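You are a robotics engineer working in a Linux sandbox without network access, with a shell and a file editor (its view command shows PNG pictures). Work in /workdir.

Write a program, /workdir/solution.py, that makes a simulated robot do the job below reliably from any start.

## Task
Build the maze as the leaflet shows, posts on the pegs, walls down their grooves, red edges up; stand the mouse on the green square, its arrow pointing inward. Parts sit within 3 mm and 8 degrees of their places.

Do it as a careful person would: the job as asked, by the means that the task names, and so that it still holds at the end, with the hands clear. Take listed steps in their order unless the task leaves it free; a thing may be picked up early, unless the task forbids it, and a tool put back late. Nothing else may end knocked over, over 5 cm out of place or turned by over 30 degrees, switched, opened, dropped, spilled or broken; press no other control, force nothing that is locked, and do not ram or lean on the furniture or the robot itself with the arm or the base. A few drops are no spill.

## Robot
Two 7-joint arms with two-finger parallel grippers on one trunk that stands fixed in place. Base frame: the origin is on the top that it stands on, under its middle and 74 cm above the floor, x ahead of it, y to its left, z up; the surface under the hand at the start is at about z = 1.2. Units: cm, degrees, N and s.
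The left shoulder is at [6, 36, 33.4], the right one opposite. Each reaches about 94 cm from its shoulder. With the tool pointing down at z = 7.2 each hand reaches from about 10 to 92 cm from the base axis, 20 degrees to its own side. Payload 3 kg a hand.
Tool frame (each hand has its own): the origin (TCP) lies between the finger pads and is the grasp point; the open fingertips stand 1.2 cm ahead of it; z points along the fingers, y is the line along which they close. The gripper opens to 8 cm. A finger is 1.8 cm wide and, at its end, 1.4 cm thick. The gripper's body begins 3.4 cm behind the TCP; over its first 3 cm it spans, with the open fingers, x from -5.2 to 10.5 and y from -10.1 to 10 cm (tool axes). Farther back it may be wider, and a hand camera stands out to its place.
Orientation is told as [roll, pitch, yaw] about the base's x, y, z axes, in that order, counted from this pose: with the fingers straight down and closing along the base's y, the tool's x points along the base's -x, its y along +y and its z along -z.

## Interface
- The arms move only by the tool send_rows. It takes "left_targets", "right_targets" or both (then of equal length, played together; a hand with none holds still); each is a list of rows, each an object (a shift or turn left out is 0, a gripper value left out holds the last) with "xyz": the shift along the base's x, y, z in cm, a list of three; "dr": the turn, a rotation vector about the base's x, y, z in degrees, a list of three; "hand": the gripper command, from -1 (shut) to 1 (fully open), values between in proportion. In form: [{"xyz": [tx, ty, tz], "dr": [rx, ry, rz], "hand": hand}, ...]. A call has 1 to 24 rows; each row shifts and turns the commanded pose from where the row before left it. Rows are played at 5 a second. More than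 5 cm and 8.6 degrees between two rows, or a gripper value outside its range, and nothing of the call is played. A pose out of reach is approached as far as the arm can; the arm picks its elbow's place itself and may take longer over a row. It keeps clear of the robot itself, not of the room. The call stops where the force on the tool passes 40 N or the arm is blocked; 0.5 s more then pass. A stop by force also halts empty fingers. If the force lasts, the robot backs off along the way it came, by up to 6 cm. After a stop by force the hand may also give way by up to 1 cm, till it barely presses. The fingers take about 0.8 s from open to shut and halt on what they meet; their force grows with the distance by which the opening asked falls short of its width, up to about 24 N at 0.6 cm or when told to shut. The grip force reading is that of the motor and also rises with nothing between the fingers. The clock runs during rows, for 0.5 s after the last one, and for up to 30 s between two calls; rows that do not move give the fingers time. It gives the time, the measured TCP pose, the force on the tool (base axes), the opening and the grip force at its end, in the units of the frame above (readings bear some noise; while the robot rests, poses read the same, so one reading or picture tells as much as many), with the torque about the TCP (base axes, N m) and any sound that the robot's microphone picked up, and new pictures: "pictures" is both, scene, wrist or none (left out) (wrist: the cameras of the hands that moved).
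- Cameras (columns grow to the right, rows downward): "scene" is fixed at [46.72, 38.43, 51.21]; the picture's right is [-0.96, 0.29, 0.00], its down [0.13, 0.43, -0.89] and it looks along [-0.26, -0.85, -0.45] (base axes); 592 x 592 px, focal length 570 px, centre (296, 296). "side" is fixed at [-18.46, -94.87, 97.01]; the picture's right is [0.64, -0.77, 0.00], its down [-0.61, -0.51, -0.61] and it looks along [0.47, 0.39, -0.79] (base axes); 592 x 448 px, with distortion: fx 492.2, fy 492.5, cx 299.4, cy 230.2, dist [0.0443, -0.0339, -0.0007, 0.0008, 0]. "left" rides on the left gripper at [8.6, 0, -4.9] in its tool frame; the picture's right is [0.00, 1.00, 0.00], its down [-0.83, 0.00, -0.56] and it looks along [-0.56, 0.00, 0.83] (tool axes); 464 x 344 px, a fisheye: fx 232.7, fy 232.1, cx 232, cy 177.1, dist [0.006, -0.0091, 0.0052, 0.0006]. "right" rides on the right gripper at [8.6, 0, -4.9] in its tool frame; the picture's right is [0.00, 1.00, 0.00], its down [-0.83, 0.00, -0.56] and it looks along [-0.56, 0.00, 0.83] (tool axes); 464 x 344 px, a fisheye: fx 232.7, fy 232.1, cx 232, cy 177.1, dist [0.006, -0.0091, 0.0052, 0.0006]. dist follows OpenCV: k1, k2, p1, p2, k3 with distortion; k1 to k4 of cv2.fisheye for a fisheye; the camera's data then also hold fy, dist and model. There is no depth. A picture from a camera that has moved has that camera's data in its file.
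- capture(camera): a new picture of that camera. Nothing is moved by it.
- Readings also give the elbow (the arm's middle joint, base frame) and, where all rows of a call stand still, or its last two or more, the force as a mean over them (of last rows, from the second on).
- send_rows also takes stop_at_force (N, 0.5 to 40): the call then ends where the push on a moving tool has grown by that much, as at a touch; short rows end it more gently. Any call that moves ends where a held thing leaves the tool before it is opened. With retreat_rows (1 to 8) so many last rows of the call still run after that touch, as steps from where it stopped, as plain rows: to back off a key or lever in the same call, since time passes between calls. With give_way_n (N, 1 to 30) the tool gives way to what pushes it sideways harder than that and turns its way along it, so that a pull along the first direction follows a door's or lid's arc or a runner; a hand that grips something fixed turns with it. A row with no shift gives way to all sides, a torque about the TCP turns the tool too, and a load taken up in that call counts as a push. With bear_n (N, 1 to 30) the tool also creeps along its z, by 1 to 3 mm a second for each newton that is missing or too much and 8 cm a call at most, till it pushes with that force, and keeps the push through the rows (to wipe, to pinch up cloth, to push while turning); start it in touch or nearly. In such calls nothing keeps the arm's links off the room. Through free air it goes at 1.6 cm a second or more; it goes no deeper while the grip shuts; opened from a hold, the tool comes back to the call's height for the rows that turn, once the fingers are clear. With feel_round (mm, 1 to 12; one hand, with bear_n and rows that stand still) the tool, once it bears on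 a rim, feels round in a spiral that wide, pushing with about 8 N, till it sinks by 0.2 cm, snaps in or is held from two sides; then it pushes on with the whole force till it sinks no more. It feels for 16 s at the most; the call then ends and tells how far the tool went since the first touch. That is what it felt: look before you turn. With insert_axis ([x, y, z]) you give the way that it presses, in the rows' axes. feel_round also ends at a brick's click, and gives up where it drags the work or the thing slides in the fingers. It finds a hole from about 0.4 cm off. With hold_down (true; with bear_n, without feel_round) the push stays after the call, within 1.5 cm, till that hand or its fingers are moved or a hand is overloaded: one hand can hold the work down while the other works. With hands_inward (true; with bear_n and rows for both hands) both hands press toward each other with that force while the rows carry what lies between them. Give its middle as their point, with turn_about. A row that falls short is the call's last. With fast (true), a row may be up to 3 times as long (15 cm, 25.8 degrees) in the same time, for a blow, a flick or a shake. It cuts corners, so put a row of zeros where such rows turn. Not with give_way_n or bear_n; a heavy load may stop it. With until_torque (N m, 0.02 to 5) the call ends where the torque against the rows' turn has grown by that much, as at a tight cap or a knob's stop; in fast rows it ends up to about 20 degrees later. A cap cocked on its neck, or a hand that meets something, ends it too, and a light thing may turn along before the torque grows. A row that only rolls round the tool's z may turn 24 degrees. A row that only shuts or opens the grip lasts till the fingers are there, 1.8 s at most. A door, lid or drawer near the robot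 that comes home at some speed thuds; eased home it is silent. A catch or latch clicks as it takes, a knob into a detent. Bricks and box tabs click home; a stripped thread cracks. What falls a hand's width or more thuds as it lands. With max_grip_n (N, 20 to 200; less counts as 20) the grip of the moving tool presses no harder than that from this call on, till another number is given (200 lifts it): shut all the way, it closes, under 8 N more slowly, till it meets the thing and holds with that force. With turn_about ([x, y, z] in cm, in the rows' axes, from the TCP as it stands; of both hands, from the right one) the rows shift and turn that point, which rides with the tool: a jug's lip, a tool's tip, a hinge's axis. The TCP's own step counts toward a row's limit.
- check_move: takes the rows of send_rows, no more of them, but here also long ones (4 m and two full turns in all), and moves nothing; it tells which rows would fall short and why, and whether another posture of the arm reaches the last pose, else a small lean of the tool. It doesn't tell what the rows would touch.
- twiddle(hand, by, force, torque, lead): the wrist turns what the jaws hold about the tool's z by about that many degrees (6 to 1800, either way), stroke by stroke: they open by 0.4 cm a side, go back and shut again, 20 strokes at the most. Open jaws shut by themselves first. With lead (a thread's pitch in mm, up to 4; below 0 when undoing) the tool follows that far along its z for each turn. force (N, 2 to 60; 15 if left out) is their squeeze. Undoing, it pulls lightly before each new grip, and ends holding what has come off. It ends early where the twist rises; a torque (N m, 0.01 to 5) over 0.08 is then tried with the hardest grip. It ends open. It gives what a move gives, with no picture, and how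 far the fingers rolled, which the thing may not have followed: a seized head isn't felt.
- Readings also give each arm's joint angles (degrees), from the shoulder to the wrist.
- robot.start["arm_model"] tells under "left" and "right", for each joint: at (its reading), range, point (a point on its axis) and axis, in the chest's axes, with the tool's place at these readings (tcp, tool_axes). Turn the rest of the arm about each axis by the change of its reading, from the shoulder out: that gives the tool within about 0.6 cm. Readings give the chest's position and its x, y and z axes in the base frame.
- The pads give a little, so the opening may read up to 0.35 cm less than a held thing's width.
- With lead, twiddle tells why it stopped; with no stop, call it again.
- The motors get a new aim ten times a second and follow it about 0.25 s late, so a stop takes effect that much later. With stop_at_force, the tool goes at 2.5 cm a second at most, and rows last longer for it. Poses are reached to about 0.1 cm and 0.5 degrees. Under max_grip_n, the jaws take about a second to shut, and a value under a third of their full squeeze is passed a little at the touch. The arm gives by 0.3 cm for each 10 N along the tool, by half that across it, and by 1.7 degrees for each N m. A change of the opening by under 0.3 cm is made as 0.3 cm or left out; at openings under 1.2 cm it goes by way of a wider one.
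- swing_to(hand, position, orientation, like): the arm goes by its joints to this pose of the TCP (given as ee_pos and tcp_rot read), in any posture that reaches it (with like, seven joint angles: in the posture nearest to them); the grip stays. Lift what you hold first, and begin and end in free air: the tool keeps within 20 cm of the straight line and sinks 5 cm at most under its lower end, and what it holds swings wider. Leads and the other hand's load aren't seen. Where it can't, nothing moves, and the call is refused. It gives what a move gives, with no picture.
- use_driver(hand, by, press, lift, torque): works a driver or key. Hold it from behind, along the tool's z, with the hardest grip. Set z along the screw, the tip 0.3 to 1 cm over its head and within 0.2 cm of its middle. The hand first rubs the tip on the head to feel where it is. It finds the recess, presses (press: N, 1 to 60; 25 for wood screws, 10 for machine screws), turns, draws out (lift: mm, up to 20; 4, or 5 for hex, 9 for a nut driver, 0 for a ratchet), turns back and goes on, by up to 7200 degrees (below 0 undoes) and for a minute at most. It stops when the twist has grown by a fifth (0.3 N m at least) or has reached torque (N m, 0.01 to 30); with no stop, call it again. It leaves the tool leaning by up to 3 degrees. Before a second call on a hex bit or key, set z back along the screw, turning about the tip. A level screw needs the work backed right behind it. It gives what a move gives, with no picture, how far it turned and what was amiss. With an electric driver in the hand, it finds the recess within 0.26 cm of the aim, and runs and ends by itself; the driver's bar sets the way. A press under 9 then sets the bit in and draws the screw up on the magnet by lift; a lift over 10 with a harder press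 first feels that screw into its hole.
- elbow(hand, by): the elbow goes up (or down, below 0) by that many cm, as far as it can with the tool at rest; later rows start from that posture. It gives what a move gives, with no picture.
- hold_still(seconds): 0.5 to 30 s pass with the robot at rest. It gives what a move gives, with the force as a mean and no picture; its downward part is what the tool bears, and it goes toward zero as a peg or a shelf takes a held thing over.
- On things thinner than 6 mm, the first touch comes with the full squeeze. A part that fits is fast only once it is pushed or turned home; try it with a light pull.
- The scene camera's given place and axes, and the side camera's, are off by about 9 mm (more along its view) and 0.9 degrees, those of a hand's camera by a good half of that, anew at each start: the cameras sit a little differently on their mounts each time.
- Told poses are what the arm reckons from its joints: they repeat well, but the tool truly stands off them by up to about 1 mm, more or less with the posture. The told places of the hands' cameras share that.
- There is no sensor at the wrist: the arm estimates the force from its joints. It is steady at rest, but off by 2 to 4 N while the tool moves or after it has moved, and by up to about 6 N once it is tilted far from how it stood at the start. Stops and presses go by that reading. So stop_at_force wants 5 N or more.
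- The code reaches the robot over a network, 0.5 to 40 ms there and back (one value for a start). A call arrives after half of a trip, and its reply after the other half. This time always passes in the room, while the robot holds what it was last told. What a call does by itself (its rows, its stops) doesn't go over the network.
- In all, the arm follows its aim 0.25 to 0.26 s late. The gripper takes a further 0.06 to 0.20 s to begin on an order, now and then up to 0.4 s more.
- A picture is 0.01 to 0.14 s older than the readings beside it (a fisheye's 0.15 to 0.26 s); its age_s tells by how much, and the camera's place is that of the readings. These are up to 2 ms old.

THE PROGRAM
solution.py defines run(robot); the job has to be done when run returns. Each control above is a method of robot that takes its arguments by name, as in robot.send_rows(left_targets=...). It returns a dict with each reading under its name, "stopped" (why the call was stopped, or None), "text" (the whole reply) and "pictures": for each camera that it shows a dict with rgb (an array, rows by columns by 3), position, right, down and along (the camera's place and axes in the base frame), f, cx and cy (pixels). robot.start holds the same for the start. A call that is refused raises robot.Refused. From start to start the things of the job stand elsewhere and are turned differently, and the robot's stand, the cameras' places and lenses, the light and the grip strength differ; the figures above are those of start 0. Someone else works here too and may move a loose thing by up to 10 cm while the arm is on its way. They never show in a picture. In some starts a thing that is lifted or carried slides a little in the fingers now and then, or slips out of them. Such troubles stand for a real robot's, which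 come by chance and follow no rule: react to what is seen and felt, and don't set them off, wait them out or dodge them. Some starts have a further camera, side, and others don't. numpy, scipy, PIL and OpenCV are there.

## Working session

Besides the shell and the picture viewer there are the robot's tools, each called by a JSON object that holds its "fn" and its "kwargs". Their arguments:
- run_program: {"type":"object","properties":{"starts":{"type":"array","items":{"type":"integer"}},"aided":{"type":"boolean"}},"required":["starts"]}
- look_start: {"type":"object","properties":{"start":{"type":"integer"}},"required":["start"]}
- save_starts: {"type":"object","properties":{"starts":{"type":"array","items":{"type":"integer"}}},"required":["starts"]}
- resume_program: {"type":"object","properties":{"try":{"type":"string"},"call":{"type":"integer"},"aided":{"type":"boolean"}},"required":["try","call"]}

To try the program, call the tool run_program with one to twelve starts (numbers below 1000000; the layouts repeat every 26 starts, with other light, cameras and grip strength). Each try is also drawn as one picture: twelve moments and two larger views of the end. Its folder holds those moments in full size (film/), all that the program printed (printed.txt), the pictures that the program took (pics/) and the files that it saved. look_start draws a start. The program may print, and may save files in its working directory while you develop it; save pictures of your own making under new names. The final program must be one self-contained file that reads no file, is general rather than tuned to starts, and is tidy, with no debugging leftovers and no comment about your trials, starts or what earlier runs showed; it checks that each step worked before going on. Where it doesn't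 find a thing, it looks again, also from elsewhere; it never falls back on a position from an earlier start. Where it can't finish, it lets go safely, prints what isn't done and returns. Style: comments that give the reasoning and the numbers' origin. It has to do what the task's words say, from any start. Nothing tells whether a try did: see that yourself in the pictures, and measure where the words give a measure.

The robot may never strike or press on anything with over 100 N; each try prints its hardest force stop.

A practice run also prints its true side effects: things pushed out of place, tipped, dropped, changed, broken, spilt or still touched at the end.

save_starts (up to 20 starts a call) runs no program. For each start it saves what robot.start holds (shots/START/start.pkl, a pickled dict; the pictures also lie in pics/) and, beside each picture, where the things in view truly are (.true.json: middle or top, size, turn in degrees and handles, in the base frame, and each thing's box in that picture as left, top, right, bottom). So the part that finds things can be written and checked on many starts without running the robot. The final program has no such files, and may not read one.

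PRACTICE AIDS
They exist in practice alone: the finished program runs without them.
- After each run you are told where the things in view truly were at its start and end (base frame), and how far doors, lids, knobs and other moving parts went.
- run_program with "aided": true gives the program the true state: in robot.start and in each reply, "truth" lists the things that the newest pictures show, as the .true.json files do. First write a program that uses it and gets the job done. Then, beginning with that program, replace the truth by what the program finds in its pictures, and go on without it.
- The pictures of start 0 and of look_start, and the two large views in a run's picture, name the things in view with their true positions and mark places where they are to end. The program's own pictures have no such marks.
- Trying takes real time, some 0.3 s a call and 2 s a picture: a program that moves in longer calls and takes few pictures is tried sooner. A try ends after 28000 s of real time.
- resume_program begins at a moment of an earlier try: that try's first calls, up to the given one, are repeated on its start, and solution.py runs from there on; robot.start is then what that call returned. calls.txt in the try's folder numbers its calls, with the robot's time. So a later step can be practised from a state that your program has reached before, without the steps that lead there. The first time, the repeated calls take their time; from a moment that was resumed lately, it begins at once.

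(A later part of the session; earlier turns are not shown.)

```bash
cd /workdir && cat src/80_plan.py
```

```text
# ---------------------------------------------------------------------------
# Grips
# ---------------------------------------------------------------------------

HOVER = 6.5  # over a grip's pose: a held part's foot then passes 1.7 cm over the rim
SLACK = 0.7  # how much wider than a part the fingers open to let it go
STAND_OFF = 15.0  # how far from the part a hand begins and ends a handover


def tip_depth(tilt, roll=0):
    """How far the lowest corner of a pad lies under the TCP."""
    return 1.2 * np.cos(np.radians(tilt)) + 0.9 * abs(np.sin(np.radians(tilt))) + abs(roll) / 20


@functools.cache
def on_its_tips(tilt, roll):
    """The pose of a tool that stands on the lowest corners of its shut fingers."""
    tool = turn('x', roll) @ turn('y', tilt) @ DOWN
    corners = apply(tool, list(itertools.product((-0.9, 0.9), (-1.4, 1.4), (1.2,))))
    return pose(place=-corners[corners[:, 2] < corners[:, 2].min() + 0.01].mean(0)) @ tool


class Grip:
    """How a hand holds a part. The TCP is at base in the part's frame, whose y is the line on
    which the fingers close; the hand is tilted about that line (above 0 the camera goes up).
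    Where nothing else reaches, it may come rolled and skewed; the closing pads then turn
    the part to suit them. up is upward in the part's frame."""

    def __init__(self, kind, base, tilt=0, roll=0, skew=0, cost=0, up=Z):
        self.kind, self.base, self.upright = kind, base, base[2, 2] > 0.99
        # A hand is tilted far to reach in beside an arm's base, so it comes and goes on a slant.
        self.out = up + 0.6 * (tilt > 30) * (base @ turn('z', skew))[:3, 0]
        self.skewed = skew != 0
        self.holding = base @ turn('y', tilt) @ DOWN
        coming = base @ turn('z', skew) @ turn('x', roll) @ turn('y', tilt) @ DOWN
        low, high = self.between(self.holding, (0,), 0)
        self.width = high - low
        # The fingers pass the part with 0.5 cm to spare, all the way down.
        low, high = self.between(coming, np.arange(0, HEIGHT, 0.6), 0.25)
        self.coming, self.opening = coming @ shift(y=(low + high) / 2), high - low + 1.0
        self.cost = cost + abs(tilt) / 30 + abs(roll) / 15 + abs(skew) / 20
        self.name = (base[:3, 3].round(1).tolist(), base[:3, 1].round().tolist(), round(tilt), round(roll), round(skew)) #DEV

    def between(self, tool, heights, margin):
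        """From where to where along the closing line the part lies in the fingers' way; backward if nowhere."""
        x, y, z = np.vstack([apply(inv(pose(place=height * self.out) @ tool), CLOUD[self.kind]) for height in heights]).T
        met = y[(np.abs(x) < 0.9 + margin) & (z < 1.2 + margin)]
        return met.min(initial=8), met.max(initial=-8)


def upright_grip(kind, offset, tilt, roll=0, skew=0):
    """The pads cover the upper half of a post or wall; a little less where the box on the hand's back comes low."""
    return Grip(kind, shift(offset, 0, 2.8 + max(tilt - 40, 0) / 100), tilt, roll, skew, abs(offset) / 3)


def mouse_grips(tilt, roll=0, skew=0):
    """By its block from before and behind, by its wheels, or from nose to tail."""
    return [Grip('mouse', flat(x, 0, side + flip, clear + tip_depth(tilt, roll)), tilt, roll, skew, cost) for flip in (0, 180)
            for x, clear, side, cost in ((BLOCK_AT, 0.9, 90, 0), (BLOCK_AT, 0.5, 0, 0.3), (0, 0.17, 90, 1.5))]


def by_cost(grips):
    return sorted((grip for grip in grips if grip.width > 0.5 and grip.opening <= 8), key=lambda grip: grip.cost)


@functools.cache
def fine_grips(kind):
    """Those that are exact enough to build with."""
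    tilts = (0, 12, -10, 24)
    if kind == 'mouse':
        return by_cost(grip for tilt in tilts for grip in mouse_grips(tilt))
    if kind == 'post':
        return by_cost(upright_grip(kind, 0, tilt) for tilt in tilts)
    # A wall right before an arm's base can be put in only from the side, held by its very end.
    sideways = [(3, 36), (3.6, 48), (3.9, 60)]
    return by_cost(upright_grip(kind, *each) for each in list(itertools.product((0, 1.8, -1.8, 3), tilts)) + sideways)


@functools.cache
def rough_grips(kind):
    """All those that will do to move an upright part to a handier place."""
    dice, tilts = np.random.default_rng(0), (0, 12, -10, 24, -22, 36, 48, 60)
    if kind == 'mouse':
        return by_cost(grip for each in itertools.product(tilts, (0, 12, -12), (0, 18, -18)) for grip in mouse_grips(*each))
    # Tilted far, the pads reach 1.5 cm past the TCP, which may then stay short of the part.
    offsets, short, most = ((0, 1.8, -1.8, 3, -3, 3.9, -3.9), 4.4, 48) if kind == 'wall' else ((0,), 1.1, 35)
    square = list(itertools.product(offsets, tilts))
    slanted = [(*each, dice.choice((0, dice.uniform(-26, 26))), dice.uniform(-most, most)) for each in square * 28]
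    # With so little of it between them, pads that come much askew squeeze the part out.
    shallow = itertools.product((short,), (48, 60), (0,), range(-18, 19, 3))
    return by_cost(upright_grip(kind, *each) for each in itertools.chain(square, slanted, shallow))


def fallen_grips(kind, frame):
    """Grips for a part that lies anyhow: across each of its axes that is about level, as deep as may be."""
    up, grips, points = frame[2, :3], [], CLOUD[kind]
    if kind == 'mouse':
        # By its wheels, either way; its tapered nose gives a hold only from above or below.
        wheels = points[np.abs(points[:, 0] - BLOCK_AT) < BLOCK_HALF]
        lines, shares = [(Y, AXLE, wheels, 2), (Z, AXLE, wheels, 2)] + [(X, NONE, points, 3)] * int(abs(up[2]) > 0.85), (0,)
    else:
        lines, shares = [(axis, HEIGHT / 2 * Z, points, 2) for axis in (X, Y, Z)[kind == 'wall':]], (0, 0.55, -0.55, 0.8, -0.8)
    for (axis, middle, body, cost), sign in itertools.product(lines, (1, -1)):
        if abs(axis @ up) > 0.75:
            continue
        along = np.cross(sign * axis, up) / norm(np.cross(axis, up))
        level = pose(np.array([along, sign * axis, np.cross(along, sign * axis)]).T, middle)
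        x, _, z = apply(inv(level), body).T
        slope = np.degrees(np.arcsin(sign * axis @ up))
        rolls = (0, 14, -14) if abs(slope) < 8 else (0, -slope / 2, -slope)
        for share, tilt, roll, depth in itertools.product(shares, (0, 20, -16, 36), rolls, (2, 1.4, 0.83, 0.6)):
            offset = share * x.max()
            height = z[np.abs(x - offset) < 0.6].max() - depth + tip_depth(tilt)
            grips.append(Grip(kind, level @ shift(offset, 0, height), tilt, roll, 0, cost + 2.5 * max(1.4 - depth, 0) + abs(share), up))
    return by_cost(grips)


@functools.lru_cache(500)
def taking_grips(given):
    """The upright grips by which the other hand can take over a part that one holds by the given grip, as (cost, grip)."""
    found, kind, tilts = [], given.kind, (0, 15, 30, -12, -24)
    # 0.3 cm higher than for building, which leaves the other fingers room on a post.
    grips = ([grip for tilt in tilts for grip in mouse_grips(tilt)] if kind == 'mouse' else
             [Grip(kind, turn('z', angle) @ shift(offset, 0, 3.1), tilt, cost=abs(offset) / 3) for tilt in tilts
              for offset in ((1.8, -1.8, 3, -3, 0) if kind == 'wall' else (0,)) for angle in ALIKE[kind]])
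    for grip in grips:
        moments = ([((given.holding, given.width), (shift(z=back) @ grip.holding, grip.opening + 1)) for back in (0, 1.5, 4, 8)]
                   + [((given.holding @ shift(z=-back), given.width + SLACK), (grip.holding, grip.width)) for back in (0, 1.5, 4, 8)])
        gap = np.inf
        for moment in moments:
            gap = min(gap, hands_apart(*moment)) if gap > 0.2 else 0
        if gap > 0.2:
            found.append((grip.cost / 2 + 3 * max(0.9 - gap, 0), grip))
    return sorted(found, key=lambda each: each[0])


# ---------------------------------------------------------------------------
# Choosing a part, an arm and a grip
# ---------------------------------------------------------------------------

class Way:
    """A straight way down for a hand that stands at tool in a part's frame, upright or along out in that
    frame. Of the part's like poses it takes the one that suits the arm best; it may have to end short of it."""

    def __init__(self, space, frame, tool, opening, turns=(0,), shorts=(0,), out=None):
        self.arm, self.cost, self.frame, self.postures, self.short = space.arm, np.inf, frame, [], 0
        for short, angle in itertools.product(shorts, turns):
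            if short < self.cost:
                turned = frame @ turn('z', angle)
                up = Z if out is None else turned[:3, :3] @ out
                cost, postures = space.descent([pose(place=height * up) @ turned @ tool for height in (short, HOVER / 2, HOVER)], self.arm.hand(opening))
                if cost + short < self.cost:
                    self.cost, self.frame, self.postures, self.short = cost + short, turned, postures, short
        self.end = shift(z=self.short) @ self.frame @ tool


class Move:
    """What is done next with a part. The hand goes down the way fetch. With a grip it takes the part,
    to a slot if there is a way bring; without one it makes a stroke, from beside the part or on its top."""

    def __init__(self, cost=np.inf, part=None, fetch=None, grip=None, bring=None, stroke=None, beside=False):
        self.cost, self.part, self.fetch, self.grip, self.bring = cost, part, fetch, grip, bring
        self.stroke, self.beside = stroke, beside


class Planner(Surveyor):

    def way_to_part(self, space, part, grip):
        turns = ALIKE[part.kind] if part.upright else (0,)
        if grip.skewed:
            swung = apply(grip.coming @ inv(grip.holding), outline(part.kind, np.eye(4)))
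            turns = [angle for angle in turns if self.room.off_feet(apply(part.frame @ turn('z', angle), swung)) > 0.3]
        return Way(space, part.frame, grip.coming, grip.opening, turns, out=grip.out)

    def way_to_slot(self, space, slot, tool, width):
        # A wall that is well in its grooves may be let go early; it slides down by itself.
        return Way(space, self.room.board @ seat(slot), tool, width + SLACK, ALIKE[slot[0]], (0, 0.8, 1.4, 2.0) if slot[0] == 'wall' else (0,))

    def direct(self, slot, parts, without=(), known=None):
        """The cheapest move of one of these parts straight into a slot. The ways to the slot are kept in known."""
        best, known = Move(), {} if known is None else known
        parts = [part for part in parts if part.upright and part.kind == slot[0]]
        for arm in sorted(self.arms, key=self.handicap):
            space = self.space(arm, without)
            for grip in fine_grips(slot[0]):
                cost = self.handicap(arm) + grip.cost
                if cost >= best.cost or not parts:
                    break
                if (arm, grip) not in known:
                    known[arm, grip] = self.way_to_slot(space, slot, grip.holding, grip.width)
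                bring = known[arm, grip]
                for part in parts:
                    if cost + bring.cost < best.cost:
                        fetch = self.way_to_part(space, part, grip)
                        if cost + bring.cost + fetch.cost < best.cost:
                            best = Move(cost + bring.cost + fetch.cost, part, fetch, grip, bring)
        return best

    def pick(self, parts, without=(), ceiling=np.inf):
        """The cheapest way to take up one of these parts at all; the search ends at a ceiling of the cost."""
        best = Move(ceiling)
        for part in parts:
            grips = rough_grips(part.kind) if part.upright else fallen_grips(part.kind, part.frame)
            for arm in self.arms:
                space = self.space(arm, without)
                for grip in grips:
                    cost = self.handicap(arm) + grip.cost
                    if cost >= best.cost:
                        break
                    fetch = self.way_to_part(space, part, grip)
                    cost += fetch.cost
                    if cost < best.cost and not grip.upright:
                        # What the other hand cannot take over will have to be laid down and taken again.
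                        cost += min((each for each, _ in taking_grips(grip)), default=6)
                    if cost < best.cost:
                        best = Move(cost, part, fetch, grip)
        return best

    def touch(self, part, points, stroke=NONE, beside=False):
        """The cheapest way to bring the tips of the shut fingers to one of these points, on a part's
        top or beside it, and to make a stroke from there. The earlier points are preferred."""
        best = Move()
        spaces = [(self.space(arm, [] if beside else [part]), self.space(arm, [part])) for arm in self.arms]
        yaws = np.degrees(np.arctan2(stroke[1], stroke[0])) + np.arange(0, 360, 90 if beside else 30)
        for roll, tilt, (rank, point), (first, later), yaw in itertools.product((0, 15, -15), (0, 20, 40, 50, 60), enumerate(points), spaces, yaws):
            cost, ways, worst = self.handicap(first.arm) + (tilt / 28) ** 2 + abs(roll) / 7 + rank / 4, [], 0
            for place in np.linspace(point, point + stroke, 1 + int(np.ceil(norm(stroke) / 1.5))):
                if cost + worst < best.cost:
                    ways.append(Way(later if ways else first, flat(*place[:2], yaw, place[2]), on_its_tips(tilt, roll), 0))
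                    worst = max(worst, ways[-1].cost)
            if cost + worst < best.cost:
                best = Move(cost + worst, part, ways[0], stroke=stroke, beside=beside)
        return best

    def slides(self, part):
        """The shifts that a part is free to make on its floor, as (cost, shift); the roomier their end the better."""
        room, options, on_board = self.room, [], self.room.on_board(part.middle)
        around = Boxes(room.things([part])[int(on_board):] + room.blockers())
        bodies = Boxes(MAST + [room.easel()] + [(shift(*foot), (-7, -7, 0), (7, 7, 30)) for foot in room.feet])
        points = apply(part.frame, CLOUD[part.kind][::5])

        def gap(slide):
            return min(around.distance(points + slide).min(), room.off_feet(points + slide) - 0.3)

        least = min(gap(NONE), 0.2) - 0.1
        for heading in np.arange(0, 360, 11.25):
            ahead = apply(turn('z', yaw_of(part.frame) + heading), X)
            # A standing wall is so narrow that it topples if it is dragged more than about 25 degrees off its line.
            across = abs(part.frame[:3, 1] @ ahead) * (part.upright and part.kind == 'wall')
            for length in itertools.takewhile(lambda length: gap(length * ahead) > least, np.arange(0.5, 12.5, 0.5)):
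                end = part.middle + length * ahead
                if length in (1.5, 3, 5, 8, 12) and (room.on_board(end) if on_board else room.on_table(end)):
                    roominess = min(gap(length * ahead), 4) + min(bodies.distance(end), 15) / 3
                    options.append((length / 10 + (10 if across > 0.42 else 3 * across) - roominess, length * ahead))
        return sorted(options, key=lambda option: option[0])

    def strokes(self, part):
        """The moves that make a part slide, the most promising first, as (move, the part's pose after it)."""
        points, floor = apply(part.frame, CLOUD[part.kind]), self.room.floor(part.middle)
        # Dragged, it follows best if pressed in its middle; of a wall only an end may be within reach.
        spots = apply(part.frame, [(x, 0, TALL[part.kind] / 2) for x in {'post': (0,), 'wall': (0, 2, -2, 3.6, -3.6), 'mouse': (BLOCK_AT,)}[part.kind]])
        tops = [np.r_[spot[:2], points[norm(points[:, :2] - spot[:2]) < 0.9, 2].max()] for spot in spots]
        for cost, slide in self.slides(part)[:40]:
            # A push from behind is surer. The tips come down 2.1 cm from the part, 0.7 cm clear of it.
            ahead = slide / norm(slide)
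            behind = part.middle + (((points - part.middle) @ ahead).min() - 2.1) * ahead
            starts = [np.r_[(behind + aside * np.cross(Z, ahead))[:2], floor + height]
                      for height in ((0.3, 1.7) if points[:, 2].max() > floor + 3 else (0.3,)) for aside in (0, 0.5, -0.5)]
            move = self.touch(part, starts, slide + 0.7 * ahead, beside=True)
            if not move.part:
                move, cost = self.touch(part, tops, slide), cost + 2
            if move.part:
                move.cost += cost
                yield move, laid_flat(part.kind, pose(place=slide) @ part.frame, floor)

    def shoving(self, part):
        """A stroke that gets a part out of a tight place: to where it can be taken, or else to where it has more room."""
        best = Move()
        for move, frame in itertools.islice(self.strokes(part), 8):
            if move.cost < best.cost:
                there = Loose(part.kind, frame)
                onward = self.pick([there], [part], min(best.cost - move.cost, 6 if there.upright else 16))
                move.cost += onward.cost if onward.part else 20
                best = min(best, move, key=lambda each: each.cost)
        return best

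    def moves(self, slot):
        """Moves toward filling a slot, in the order of preference; some may be impossible."""
        room = self.room
        parts = [part for part in room.loose if part.kind == slot[0]]
        others = [part for part in room.loose if part.kind != slot[0]]
        # What has fallen on the board is easiest to get at before more walls stand,
        # and a wall in the open side would fence in what is right before it.
        front = slot[0] == 'wall' and slot[1][1] == slot[2][1] == 0
        strays = [part for part in room.loose if room.on_board(part.middle) or front and apart(part.frame, room.board @ seat(slot)) < 8]
        yield self.direct(slot, [part for part in strays if room.on_board(part.middle)], strays)
        yield self.pick(strays)
        yield from map(self.shoving, strays)
        yield self.direct(slot, parts)
        yield from (self.shoving(part) for part in parts if part.escapes > 3)
        yield self.pick(parts)
        # Parts of other kinds may stand in the way.
        hemmed = self.pick(parts, others).part
        for other in sorted(others, key=lambda other: apart(other.frame, hemmed.frame))[:3] if hemmed else ():
            yield self.pick([other])
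        yield from map(self.shoving, parts)

    def order(self, step):
        """A step's slots, those nearest to an arm's base first: the hand has least room there."""
        return sorted(step, key=lambda slot: min(apart(self.room.board @ seat(slot), pose(place=arm.shoulder)) for arm in self.arms))

    # -- where a held part can go --

    def spots(self):
        """Free places on the table beside and before the board, the roomiest first."""
        things = Boxes(self.room.things() + self.room.blockers())
        spots = [self.room.board @ shift(x, y) for x in range(-20, 9, 4) for y in range(-44, 45, 4)]
        spots = [(min(things.distance(spot[:3, 3] + Z), self.room.off_feet(spot[:3, 3])), spot)
                 for spot in spots if self.room.on_table(spot[:3, 3])]
        return [spot for room, spot in sorted(spots, key=lambda each: -each[0]) if room > 5.5]

    def staging(self, arm, rest, slot):
        """The way down to a free spot for the held part, resting at rest; or None. A part
        for the slot should be able to go into it from there."""
        held, space, known, options = arm.held, self.space(arm), {}, []
        for spot in self.spots():
            for yaw in range(0, 360, 45):
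                way = Way(space, spot @ turn('z', yaw) @ rest, inv(held.frame), held.width + SLACK)
                if way.cost < np.inf:
                    part = Loose(held.kind, way.frame)
                    onward = self.direct(slot, [part], known=known).cost if part.upright and held.kind == slot[0] else 0
                    options.append((way.cost + min(onward, 100), way))
            if sum(cost < 100 for cost, _ in options) > 20 or len(options) > 200:
                break
        return min(options, key=lambda option: option[0])[1] if options else None

    def meeting(self, giver):
        """Where the other hand can take over the giver's part: its grip, and the postures
        of the giver and of the taker at STAND_OFF; or None."""
        taker, holding, best = self.other(giver), inv(giver.held.frame), (np.inf, None)
        give_space, take_space = self.space(giver), self.space(taker)
        dice = np.random.default_rng(len(self.room.mishaps))
        for grip_cost, grip in taking_grips(giver.held.grip)[:6]:
            # Both hands point down as well as they can, each from its own side.
            ahead, across = grip.holding[:3, 2] + holding[:3, 2], grip.holding[:3, 2] - holding[:3, 2]
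            level = Rotation.align_vectors([np.sign(giver.shoulder[1]) * Y, -Z], [across, ahead + 0.01], [np.inf, 1])[0]
            for _ in range(60):
                middle, askew = dice.uniform((26, -32, 15), (46, 32, 27)), dice.normal(0, (15, 15, 35))
                frame = twist(np.r_[middle, askew]) @ pose(level.as_matrix()) @ shift(z=-HEIGHT / 2)
                # A part that fell from here would be harder to get off the board than off the table.
                cost = grip_cost + middle[2] / 10 + self.room.on_board(middle) + max(2 * (frame @ holding)[2, 2] + 1, 0)
                give_cost, gives = give_space.descent([frame @ holding @ shift(z=-back) for back in (STAND_OFF, STAND_OFF / 2, 0)], giver.shape(), ALOFT)
                if cost + give_cost < best[0]:
                    line = [frame @ shift(z=back) @ grip.holding for back in (0, STAND_OFF / 2, STAND_OFF)]
                    take_cost, takes = take_space.descent(line, taker.hand(grip.opening), ALOFT)
                    if cost + give_cost + take_cost < best[0]:
                        takes = takes[Space(self.room, taker, gives[0]).link_gaps(takes) > STAND_OFF / 3]
                        if len(takes):
                            best = cost + give_cost + take_cost, (grip, gives[:1], takes)
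        note('meeting cost', best[0]) #DEV
        return best[1]
```

```bash
cd /workdir && cat src/50_room.py src/30_view.py
```

```text
# ---------------------------------------------------------------------------
# What is in the way, and ways round it
# ---------------------------------------------------------------------------

# The robot's camera mast (foot, plate and leaning pole) and the back of an arm's base.
MAST = [(np.eye(4), (-3.5, -3.5, 0), (3.5, 3.5, 8.5)), (np.eye(4), (-12, -2.9, 8.5), (7.2, 2.9, 10.5)),
        (shift(z=9) @ turn('y', -10), (-2.5, -2.5, 0), (2.5, 2.5, 90))]
BASE_BACK = (-15.5, -9.5, 0), (-4, 9.5, 7)
# Upright columns as the robot reckons them (felt out with check_move): radius, bottom, top.
MAST_FOOT, BASE_FOOT, BASE_NECK = (4.3, 0, 3.5), (7.15, 4.5, 14.2), (6.0, 0, 33.4)
FOOT_ASIDE = (0.4, 0.65)  # a base's foot lies this far ahead of its axis and toward the mast
FOOT_GUARD = 9.0          # a standing part that is forced nearer to the foot's middle wedges fast under its bulge
# The board is screwed to a bench that stands in a corner of the room.
BOARD_AHEAD = 36.0                   # of the robot, give or take 2 cm
BENCH_BACK, BENCH_END = 38.0, -60.0  # from the board's middle
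# Further along it stand a scrap tray, another kit and that kit's leaflet.
NEIGHBOURS = [((-14, 57, 0), (4, 80, 5)), ((-14, 80, 0), (4, 150, 14)), ((5, 66, 0), (BENCH_BACK, 150, 27))]
# The leaflet leans back by 30 degrees; its frame lies in the middle of its lower edge.
LEAFLET_LEAN, LEAFLET_HALF, LEAFLET_LENGTH = 30.0, 21.5, 30.0
LEAFLET_FOOT = 18.0  # behind the board's middle, give or take a few cm


class Loose:
    """A part that is not built in yet, and from how far it was seen."""

    def __init__(self, kind, frame, seen_from=np.inf):
        self.kind, self.frame, self.seen_from = kind, frame, seen_from
        self.presses = 0  # how often it was pressed toward a seat
        self.escapes = 0  # how often a hand came for it in vain

    @property
    def upright(self):
        return self.frame[2, 2] > 0.998

    @property
    def standing(self):
        """Upright on the table or on the board's floor."""
        return self.upright and min(abs(self.frame[2, 3]), abs(self.frame[2, 3] - FLOOR)) < 0.05

    @property
    def middle(self):
        return middle_of(self.kind, self.frame)


class Room:
    """What is known to be where."""

    def __init__(self, arms):
        self.arms = arms
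        self.feet = np.array([arm.shoulder[:2] + FOOT_ASIDE * np.sign(arm.shoulder[:2] * (1, -1)) for arm in arms])
        self.board = None
        self.leaflet = None
        self.built = []    # slots
        self.loose = []
        self.mishaps = []  # (arm, the tool's pose at which something went wrong)

    def things(self, without=()):
        """The board and all parts as boxes, but for the given slots and loose parts."""
        if self.board is None:
            return []
        half_x, half_y = 1.5 * PITCH + 1, 2 * PITCH + 1
        boxes = [(self.board, (-half_x, -half_y, 0), (half_x, half_y, FLOOR))]
        boxes += [box_of(slot[0], self.board @ seat(slot)) for slot in RIM + self.built if slot not in without]
        boxes += [(self.board @ seat(slot), (-PEG[0], -PEG[0], 0), (PEG[0], PEG[0], PEG[1])) for slot in LEAFLET[0]]
        return boxes + [box for part in self.loose if part not in without for box in solids(part.kind, part.frame)]

    def caps(self):
        """Boxes round all that is red and not a standing loose part."""
        tops = [box_of(slot[0], self.board @ seat(slot)) for slot in RIM + self.built]
        return ([(frame, (x, y, high[2] - CAP), high) for frame, (x, y, _), high in tops]
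                + [box_of(part.kind, part.frame) for part in self.loose if not part.standing])

    def easel(self):
        """The leaflet's stand as a box; as wide as it may be while its place is not known."""
        frame, half = self.leaflet, LEAFLET_HALF
        if frame is None:
            frame, half = ((shift(x=BOARD_AHEAD + LEAFLET_FOOT - 3), 200) if self.board is None else
                           (self.board @ shift(x=LEAFLET_FOOT - 1), LEAFLET_HALF + 6))
        return frame @ turn('y', LEAFLET_LEAN), (0, -half, 0), (16, half, LEAFLET_LENGTH)

    def blockers(self, looking=None):
        """The big things that may stand between an arm's camera and the table, as boxes."""
        boxes = MAST + [self.easel()]
        for arm in self.arms:
            boxes += [(shift(*arm.shoulder[:2]), (-6.5, -6.5, 0), (6.5, 6.5, arm.shoulder[2])), (shift(*arm.shoulder[:2]), *BASE_BACK)]
            middles = arm.links(arm.joints)[1][0]
            boxes += [(pose(place=middle), (-0.8 * radius,) * 3, (0.8 * radius,) * 3) for middle, radius in zip(middles, Arm.LINK_RADII)]
        if looking and looking.held:
            boxes.append(box_of(looking.held.kind, looking.tool @ looking.held.frame))
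        return boxes

    def off_feet(self, points):
        """How far points stay outside the guards round the arms' bases."""
        return norm(points[..., None, :2] - self.feet).min() - FOOT_GUARD

    def on_board(self, point):
        x, y, _ = apply(inv(self.board), point)
        return abs(x) < 1.5 * PITCH + 1.3 and abs(y) < 2 * PITCH + 1.3

    def on_table(self, point):
        """Whether a place is on the bench near the board, but not on the board or under the leaflet."""
        x, y, _ = apply(inv(self.board), point)
        under_leaflet = Boxes([self.easel()]).distance(np.r_[point[:2], 1]) < 0
        return -45 < x < BENCH_BACK and BENCH_END < y < NEIGHBOURS[0][0][1] and not self.on_board(point) and not under_leaflet

    def floor(self, point):
        return FLOOR * self.on_board(point)

    def parked(self, arm):
        """A high posture, turned to the arm's own side as far as the room's wall lets it."""
        options = np.array([[q1, -25, 0, 120, 0, 85, np.clip(q1, -45, 0)] for q1 in range(-70, 1, 10)], float)
        end = -50 if self.board is None else self.board[1, 3] + BENCH_END
        return options[np.argmax(arm.links(options)[0][:, 1, 3] > end + 15)]


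class Space:
    """The free space of one arm, with the other in a given posture.

    Gaps are what is left beyond a margin. The robot stops by itself 2 cm short of its own
    body, and keeps a wrist's two balls yet farther from the other arm (felt out with check_move);
    the room's walls and the leaflet are known to about half of 1 cm."""
    OWN_MARGIN, WRIST_MARGINS, ROOM_MARGIN = 2.0, (5.5, 2.3), 1.0

    def __init__(self, room, arm, other_posture, without=()):
        self.room, self.arm = room, arm
        other = next(each for each in room.arms if each is not arm)
        tools, middles = other.links(other_posture)
        self.other = (np.vstack([middles[0], apply(tools[0], [(0, -6, -5), (0, 6, -5), (9, 0, -6), (0, 0, -14), (0, 0, -22)])]),
                      np.r_[Arm.LINK_RADII, 7, 7, 3, 7, 5])
        self.columns = ([(np.zeros(2), *MAST_FOOT)] + [(foot, *BASE_FOOT) for foot in room.feet]
                        + [(each.shoulder[:2], *BASE_NECK) for each in room.arms])
        self.backs = Boxes((shift(*each.shoulder[:2]), *BASE_BACK) for each in room.arms)
        self.furniture = Boxes(MAST + [room.easel()] + ([] if room.board is None else [(room.board, *box) for box in NEIGHBOURS]))
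        self.things = Boxes(room.things(without))

    def _gap(self, points, radii):
        own = np.minimum(self.backs.distance(points), (norm(points[..., None, :] - self.other[0]) - self.other[1]).min(-1))
        for middle, radius, bottom, top in self.columns:
            across, over = norm(points[..., :2] - middle) - radius, np.maximum(points[..., 2] - top, bottom - points[..., 2])
            own = np.minimum(own, np.where(over > 0, np.hypot(np.maximum(across, 0), over), across))
        x, y = (BOARD_AHEAD - 3, -np.inf) if self.room.board is None else self.room.board[:2, 3]
        room = np.minimum(self.furniture.distance(points), np.minimum(x + BENCH_BACK - points[..., 0], points[..., 1] - y - BENCH_END))
        return (np.minimum(own - self.OWN_MARGIN, room - self.ROOM_MARGIN) - radii).min(-1)

    def hand_gaps(self, tools, shape):
        """For poses of the tool: the gaps of these balls to the big things, to the parts and to the table."""
        points = np.einsum('nij,kj->nki', tools[:, :3, :3], shape[:, :3]) + tools[:, None, :3, 3]
        heights = points[..., 2] - shape[:, 3]
        near, gaps = heights < FLOOR + HEIGHT + 4, np.full(heights.shape, np.inf)
        gaps[near] = self.things.distance(points[near])
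        return self._gap(points, shape[:, 4]), (gaps - shape[:, 3]).min(-1), heights.min(-1)

    def link_gaps(self, postures):
        """The gaps of the arm's links, and of its wrist and hand to its own shoulder."""
        tools, middles = self.arm.links(postures)
        radii = Arm.LINK_RADII
        gap = np.minimum(self._gap(middles[:, :10], radii[:10]), (middles[:, :10, 2] - radii[:10]).min(1) - 7)
        hand = np.einsum('nij,kj->nki', tools[:, :3, :3], BULK[:, :3] * self.arm.mirror) + tools[:, None, :3, 3]
        front, front_radii = np.concatenate([middles[:, :3], hand], 1), np.r_[radii[:3], BULK[:, 3]]
        own = (norm(front[:, :, None] - middles[:, None, 10:]) - front_radii[:, None] - radii[10:]).min((1, 2))
        other = ((norm(middles[:, :2, None] - self.other[0]) - self.other[1]).min(2) - radii[:2] - self.WRIST_MARGINS).min(1)
        return np.minimum(gap, np.minimum(own, other) - self.OWN_MARGIN)

    def postures(self, tool):
        """The clear postures at a pose, and how awkward each is (about 1 for each fault)."""
        postures = self.arm.postures(tool)
        # Each has a twin with joints 1 and 3 half a turn round. From the more wound-up of the two there is hardly a way back.
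        postures = postures[np.abs(postures[:, [0, 2]]).sum(1) < 190]
        gap = self.link_gaps(postures)
        postures, gap = postures[gap > 0], gap[gap > 0]
        middles = self.arm.links(postures)[1]
        plane = np.cross(middles[:, 0] - self.arm.shoulder, Z)
        elbow_out = np.abs(((middles[:, 6] - self.arm.shoulder) * plane).sum(1)) / norm(plane)
        return postures, ((np.maximum(1 - self.arm.play(postures) / 15, 0) ** 2).sum(1) + elbow_out / 40
                          + np.maximum(1 - gap / 3, 0) + np.maximum(55 - postures[:, 3], 0) / 15
                          + np.maximum(30 - middles[:, 6, 2], 0) / 5 + np.maximum(2 - self.arm.freedom(postures) / 0.04, 0)
                          + 1.5 * (np.abs(postures[:, 4]) > 100))

    def distrust(self, tool):
        """The cost of going again to where something went wrong; twice the very same is enough."""
        cost = 0
        for arm, old in self.room.mishaps:
            distance, angle = norm(old[:3, 3] - tool[:3, 3]), angle_between(old, tool)
            if arm is self.arm and distance < 4 and angle < 40:
                cost += 3 if distance < 1 and angle < 8 else 0.5
        return cost if cost < 6 else np.inf

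    def descent(self, tools, shape, least=0.15, leeway=0.0):
        """For a line of poses from the lowest up: how awkward they are, and the postures at the highest
        from which the arm can follow them, best first. The hand keeps least off the parts and the
        table; it may use up leeway of the margin round the big things."""
        big, *others = np.min(self.hand_gaps(np.array(tools), shape), 1)
        small = min(*others, 4)
        if big < -leeway or min(others) < least or self.distrust(tools[0]) == np.inf:
            return np.inf, []
        postures, cost = self.postures(tools[0])
        for tool in tools[1:]:
            higher, higher_cost = self.postures(tool)
            change = np.abs(higher[:, None] - postures).max(-1)
            total = np.where(change < 30, np.maximum(cost, higher_cost[:, None]) + change / 100, np.inf).min(1, initial=np.inf)
            postures, cost = higher[total < np.inf], total[total < np.inf]
        if not len(postures):
            return np.inf, []
        order = np.argsort(cost)
        order = order[cost[order] < cost.min() + 0.5]
        return cost.min() + max(1 - big / 2, 0) + max(1 - small / 0.6, 0) + self.distrust(tools[0]), postures[order]

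    def route(self, start, goal, shape, detour, freedom):
        """Postures through which the arm swings clear from start to goal, or None.

        swing_to goes straight by the joints as long as the tool keeps within 20 cm of
        its line and sinks less than 5 cm, so longer legs are cut in halves."""
        def gaps(postures):
            big, small, height = self.hand_gaps(self.arm.links(postures)[0], shape)
            return np.array([np.minimum(big, self.link_gaps(postures)), small, height, self.arm.freedom(postures)]).min(1)

        def line(first, last):
            return np.linspace(first, last, 3 + int(np.abs(last - first).max() / 3))

        def clear(first, last):
            return (gaps(line(first, last)) > least).all()

        def legs(first, last):
            places = self.arm.links(line(first, last))[0][:, :3, 3]
            astray = norm(places - np.linspace(places[0], places[-1], len(places))).max()
            if astray < 16 and places[:, 2].min() > min(places[0, 2], places[-1, 2]) - 3:
                return [last]
            return legs(first, (first + last) / 2) + legs((first + last) / 2, last)

        # The hand stays over parts that are not known yet, and nowhere comes closer to things than at its ends.
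        least = np.minimum(gaps(np.array([start, goal])), (2, 3, HEIGHT + 2, freedom)) - (0.3, 0.3, 0.3, 0.005)
        if not detour and clear(start, goal):
            return legs(start, goal)
        # Clear paths grow from both ends, by way of random postures ever farther off the line, till two of them meet.
        dice, trees = np.random.default_rng(detour), ([[start]], [[goal]])
        for spread in np.geomspace(6, 60, 900):
            via = start + dice.random() * (goal - start) + dice.normal(0, spread, 7)
            via = np.clip(via, self.arm.range[:, 0] + 8, self.arm.range[:, 1] - 8)
            if via[3] > 35 and (gaps(via[None]) > least).all():
                # From either end itself if that is clear, else from the nearest of its paths.
                paths = [next((path + [via] for path in tree[:1] + sorted(tree[1:], key=lambda path: norm(path[-1] - via))[:2]
                               if clear(path[-1], via)), None) for tree in trees]
                if all(paths):
                    path = paths[0] + paths[1][-2::-1]
                    return sum(map(legs, path, path[1:]), [])
                for tree, path in zip(trees, paths):
                    tree += [path] if path else []
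        return None


# ---------------------------------------------------------------------------
# Pictures of a hand's camera, and fitting edges to them
# ---------------------------------------------------------------------------

def camera_pose(picture):
    axes = np.array([picture['right'], picture['down'], picture['along']]).T
    return pose(Rotation.from_matrix(axes).as_matrix(), picture['position'])


def tint(rgb):
    """A channel that is 0 on wood and on all greys, high on red, low on green and yellow.

    Wood and greys span a plane in colour space, about 1.12 R - 2 G + 0.91 B = 0.
    It is fitted anew to follow the colour cast, and held near that by a weak pull."""
    usual = np.array([1.12, -2.0, 0.91]) / norm(np.array([1.12, -2.0, 0.91]))
    colours, normal = rgb[::3, ::3].reshape(-1, 3).astype(float), usual
    for _ in range(6):
        weight = 1 / (1 + (colours @ normal / 2.5) ** 2) ** 2
        moment = (colours.T * weight) @ colours + 2e4 * (np.eye(3) - np.outer(usual, usual))
        normal = np.linalg.eigh(moment)[1][:, 0]
    return (rgb @ (normal * -2 / normal[1])).astype(np.float32)


def finger_boxes(tool, opening):
    """The fingers thicken from 1.4 cm at the pad to 2.6 cm at the root."""
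    return [(tool @ turn('z', side), (-1.0, opening / 2, low), (1.0, opening / 2 + thick, high))
            for side in (0, 180) for low, high, thick in ((-0.6, 1.2, 1.4), (-3.4, -0.6, 2.6))]


class View:
    """A fisheye picture with the pose of the tool that took it."""

    def __init__(self, picture, tool, mount, opening):
        self.rgb, self.tool, self.mount, self.opening = picture['rgb'], tool, mount, opening
        self.focal = np.array([picture['f'], picture['fy']])
        self.centre = np.array([picture['cx'], picture['cy']])
        self.lens = np.r_[picture['dist'][::-1], 1]
        self.colours = cv2.GaussianBlur(self.rgb, (0, 0), 0.8).astype(float).transpose(2, 0, 1)
        self.tint = tint(self.rgb)
        red, _, blue = self.rgb.astype(np.float32).transpose(2, 0, 1)
        # The tint is cut off just past 0, or a cap would seem wider beside the green square.
        self.channels = {RED: np.maximum(self.tint, -3), PRINT: np.maximum(-self.tint, -3),
                         BLUE: np.maximum(blue - red, -10), PALE: blue, SHADE: blue}
        # Even small, blurred caps reach a tint of 30; wood and blue stay under 12.
        self.reds = (cv2.GaussianBlur(self.tint, (0, 0), 0.8) > 20).astype(np.uint8)
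        self.blues = self.colours[2] > 1.4 * self.colours[0] + 6
        # The image circle leaves the corners black.
        self.lit = cv2.erode(cv2.morphologyEx((self.rgb.max(2) > 6).astype(np.uint8), cv2.MORPH_CLOSE,
                                              np.ones((9, 9))), np.ones((7, 7)))

    @property
    def camera(self):
        return self.tool @ self.mount

    def pixels(self, points):
        """Where points, given in the camera's frame, show."""
        across = np.hypot(points[..., 0], points[..., 1]) + 1e-12
        angle = np.arctan2(across, points[..., 2])
        bent = angle * np.polyval(self.lens, np.minimum(angle, 1.3) ** 2) / across
        return points[..., :2] * bent[..., None] * self.focal + self.centre

    def scale(self, frame):
        """Pixels to the cm at a thing."""
        return self.focal[0] / norm(frame[:3, 3] - self.camera[:3, 3])

    def project(self, points):
        return self.pixels(apply(inv(self.camera), points))

    def onto(self, pixels, height):
        """Where the rays of these pixels meet a level plane."""
        bent = (np.asarray(pixels) - self.centre) / self.focal
        radius = angle = norm(bent) + 1e-12
        for _ in range(4):
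            angle = radius / np.polyval(self.lens, np.minimum(angle, 1.3) ** 2)
        rays = np.concatenate([bent * (np.sin(angle) / radius)[..., None], np.cos(angle)[..., None]], -1)
        rays, eye = rays @ self.camera[:3, :3].T, self.camera[:3, 3]
        return eye + rays * ((height - eye[2]) / np.minimum(rays[..., 2:], -1e-3))

    def patches(self, mask, height):
        """The connected patches of a mask, laid on a level plane: for each its
        pose (x along its length), its length and its width."""
        _, labels, stats, _ = cv2.connectedComponentsWithStats(mask.astype(np.uint8) & self.lit)
        for label in np.flatnonzero(stats[1:, cv2.CC_STAT_AREA] >= 8) + 1:
            points = self.onto(np.argwhere(labels == label)[:, ::-1], height)[:, :2]
            (x, y), (length, width), yaw = cv2.minAreaRect(points.astype(np.float32))
            yield flat(x, y, yaw + 90 * (width > length)), max(length, width), min(length, width)

    @staticmethod
    def sample(image, pixels):
        pixels = pixels.astype(np.float32)
        return cv2.remap(image, pixels[..., 0], pixels[..., 1], cv2.INTER_LINEAR)

    def hand(self):
        """What shows of the hand itself: its fingers, and its body along the picture's lower edge."""
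        return finger_boxes(self.tool, self.opening) + [(self.tool, (-2.2, -10.1, -11), (2.2, 10.1, -3.4))]

    def shows(self, points, blockers):
        """Which points lie within the picture with nothing before them."""
        seen = apply(inv(self.camera), points)
        inside = (seen[:, 2] > 0) & (self.sample(self.lit, self.pixels(seen)[None])[0] > 0)
        return inside & ~Boxes(self.hand() + list(blockers)).hide(self.camera[:3, 3], points, 0.12)

    def covered(self, pixels, boxes, grow):
        """Which of these pixels show one of the boxes."""
        result, ends = np.zeros(len(pixels), bool), self.onto(pixels, -1)
        for box in boxes:
            result |= Boxes([box]).hide(self.camera[:3, 3], ends, grow)
        return result

    def trace(self, edges, frame, reach, blockers=()):
        """Looks for the edges of a thing at frame, up to reach pixels to either side.

        Returns the samples found, as (points in the thing's frame, pixels, normals
        in the picture), and how many should have shown."""
        to_camera = inv(self.camera) @ frame
        seen = moved(edges, to_camera)
        points = seen['point']
        # A white face seen edge on, within 7 degrees, is too thin to show.
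        grazing = 0.12 * norm(points) * (edges['channel'] >= PALE)
        keep = ((points * seen['front']).sum(1) < -grazing) & ((points * seen['back']).sum(1) >= 0)
        keep &= self.shows(apply(frame, edges['point']), blockers)
        at = self.pixels(points)
        along = self.pixels(points + 0.01 * seen['along']) - at
        normal = np.c_[-along[:, 1], along[:, 0]] / (norm(along)[:, None] + 1e-12)
        normal *= np.sign(((self.pixels(points + 0.01 * seen['out']) - at) * normal).sum(1))[:, None]
        steps = np.arange(-reach - 2, reach + 2.01, 0.25)
        lines = at[:, None] + steps[:, None] * normal[:, None]
        keep &= self.sample(self.lit, lines).all(1)
        if not keep.any():
            return (np.zeros((0, 3)), np.zeros((0, 2)), np.zeros((0, 2))), 0
        edges, at, normal, lines = edges[keep], at[keep], normal[keep], lines[keep]
        channel = edges['channel'][:, None]
        change = np.diff(np.choose(channel, [self.sample(image, lines) for image in self.channels.values()]))
        # The steepest fall, nearer ones preferred; then the centre of the fall round it.
        fall, middles = np.where(channel == SHADE, np.abs(change), np.maximum(-change, 0)), (steps[1:] + steps[:-1]) / 2
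        smooth = cv2.GaussianBlur(fall, (9, 1), 2) * np.exp(-0.5 * (middles / reach) ** 2)
        found = middles[np.where(np.abs(middles) <= reach, smooth, 0).argmax(1)]
        for _ in range(3):
            weight = fall * np.clip(4.5 - 2 * np.abs(middles - found[:, None]), 0, 1)
            found = (weight * middles).sum(1) / (weight.sum(1) + 1e-6)
        # The grain is under 2 grey levels; the kit's edges fall by 30 and more.
        good = (weight.sum(1) > 16) & (np.abs(found) < reach)
        return (edges['point'][good], (at + found[:, None] * normal)[good], normal[good]), len(edges)

    def misses(self, traced, to_camera):
        """By how many pixels the traced samples miss, with the thing at this pose in the camera's frame."""
        points, pixels, normals = traced
        return ((self.pixels(apply(to_camera, points)) - pixels) * normals).sum(1)


def solve(misses, start, spread, scale):
    """Robust least squares: misses(x) in pixels, good to about scale; x is
    expected within spread of 0."""
    x, spread = np.array(start, float), np.asarray(spread, float)
    for _ in range(5):
        miss = misses(x)
        slope = np.array([(misses(x + step) - miss) / 1e-3 for step in np.eye(len(x)) * 1e-3])
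        weight = 1 / (1 + (miss / scale) ** 2) ** 2 / scale ** 2
        x -= np.linalg.solve((slope * weight) @ slope.T + np.diag(spread ** -2.0),
                             (slope * weight) @ miss + x / spread ** 2)
    return x


def fit(views, edges, frame, spread, reaches, blockers=()):
    """Moves a thing from frame, by about spread at the most along and about its
    own axes, till its edges meet the pictures'. Returns its pose and the share
    of the edge samples that then lie within 0.7 pixels."""
    def misses(x):
        return np.concatenate([view.misses(traced, inv(view.camera) @ frame @ twist(x))
                               for view, (traced, _) in zip(views, traces)])

    x = np.zeros(6)
    for reach in reaches:
        traces = [view.trace(edges, frame @ twist(x), reach, blockers) for view in views]
        x = solve(misses, x, spread, max(0.4, reach / 2.5))
    return frame @ twist(x), (np.abs(misses(x)) < 0.7).sum() / max(sum(due for _, due in traces), 8)
```

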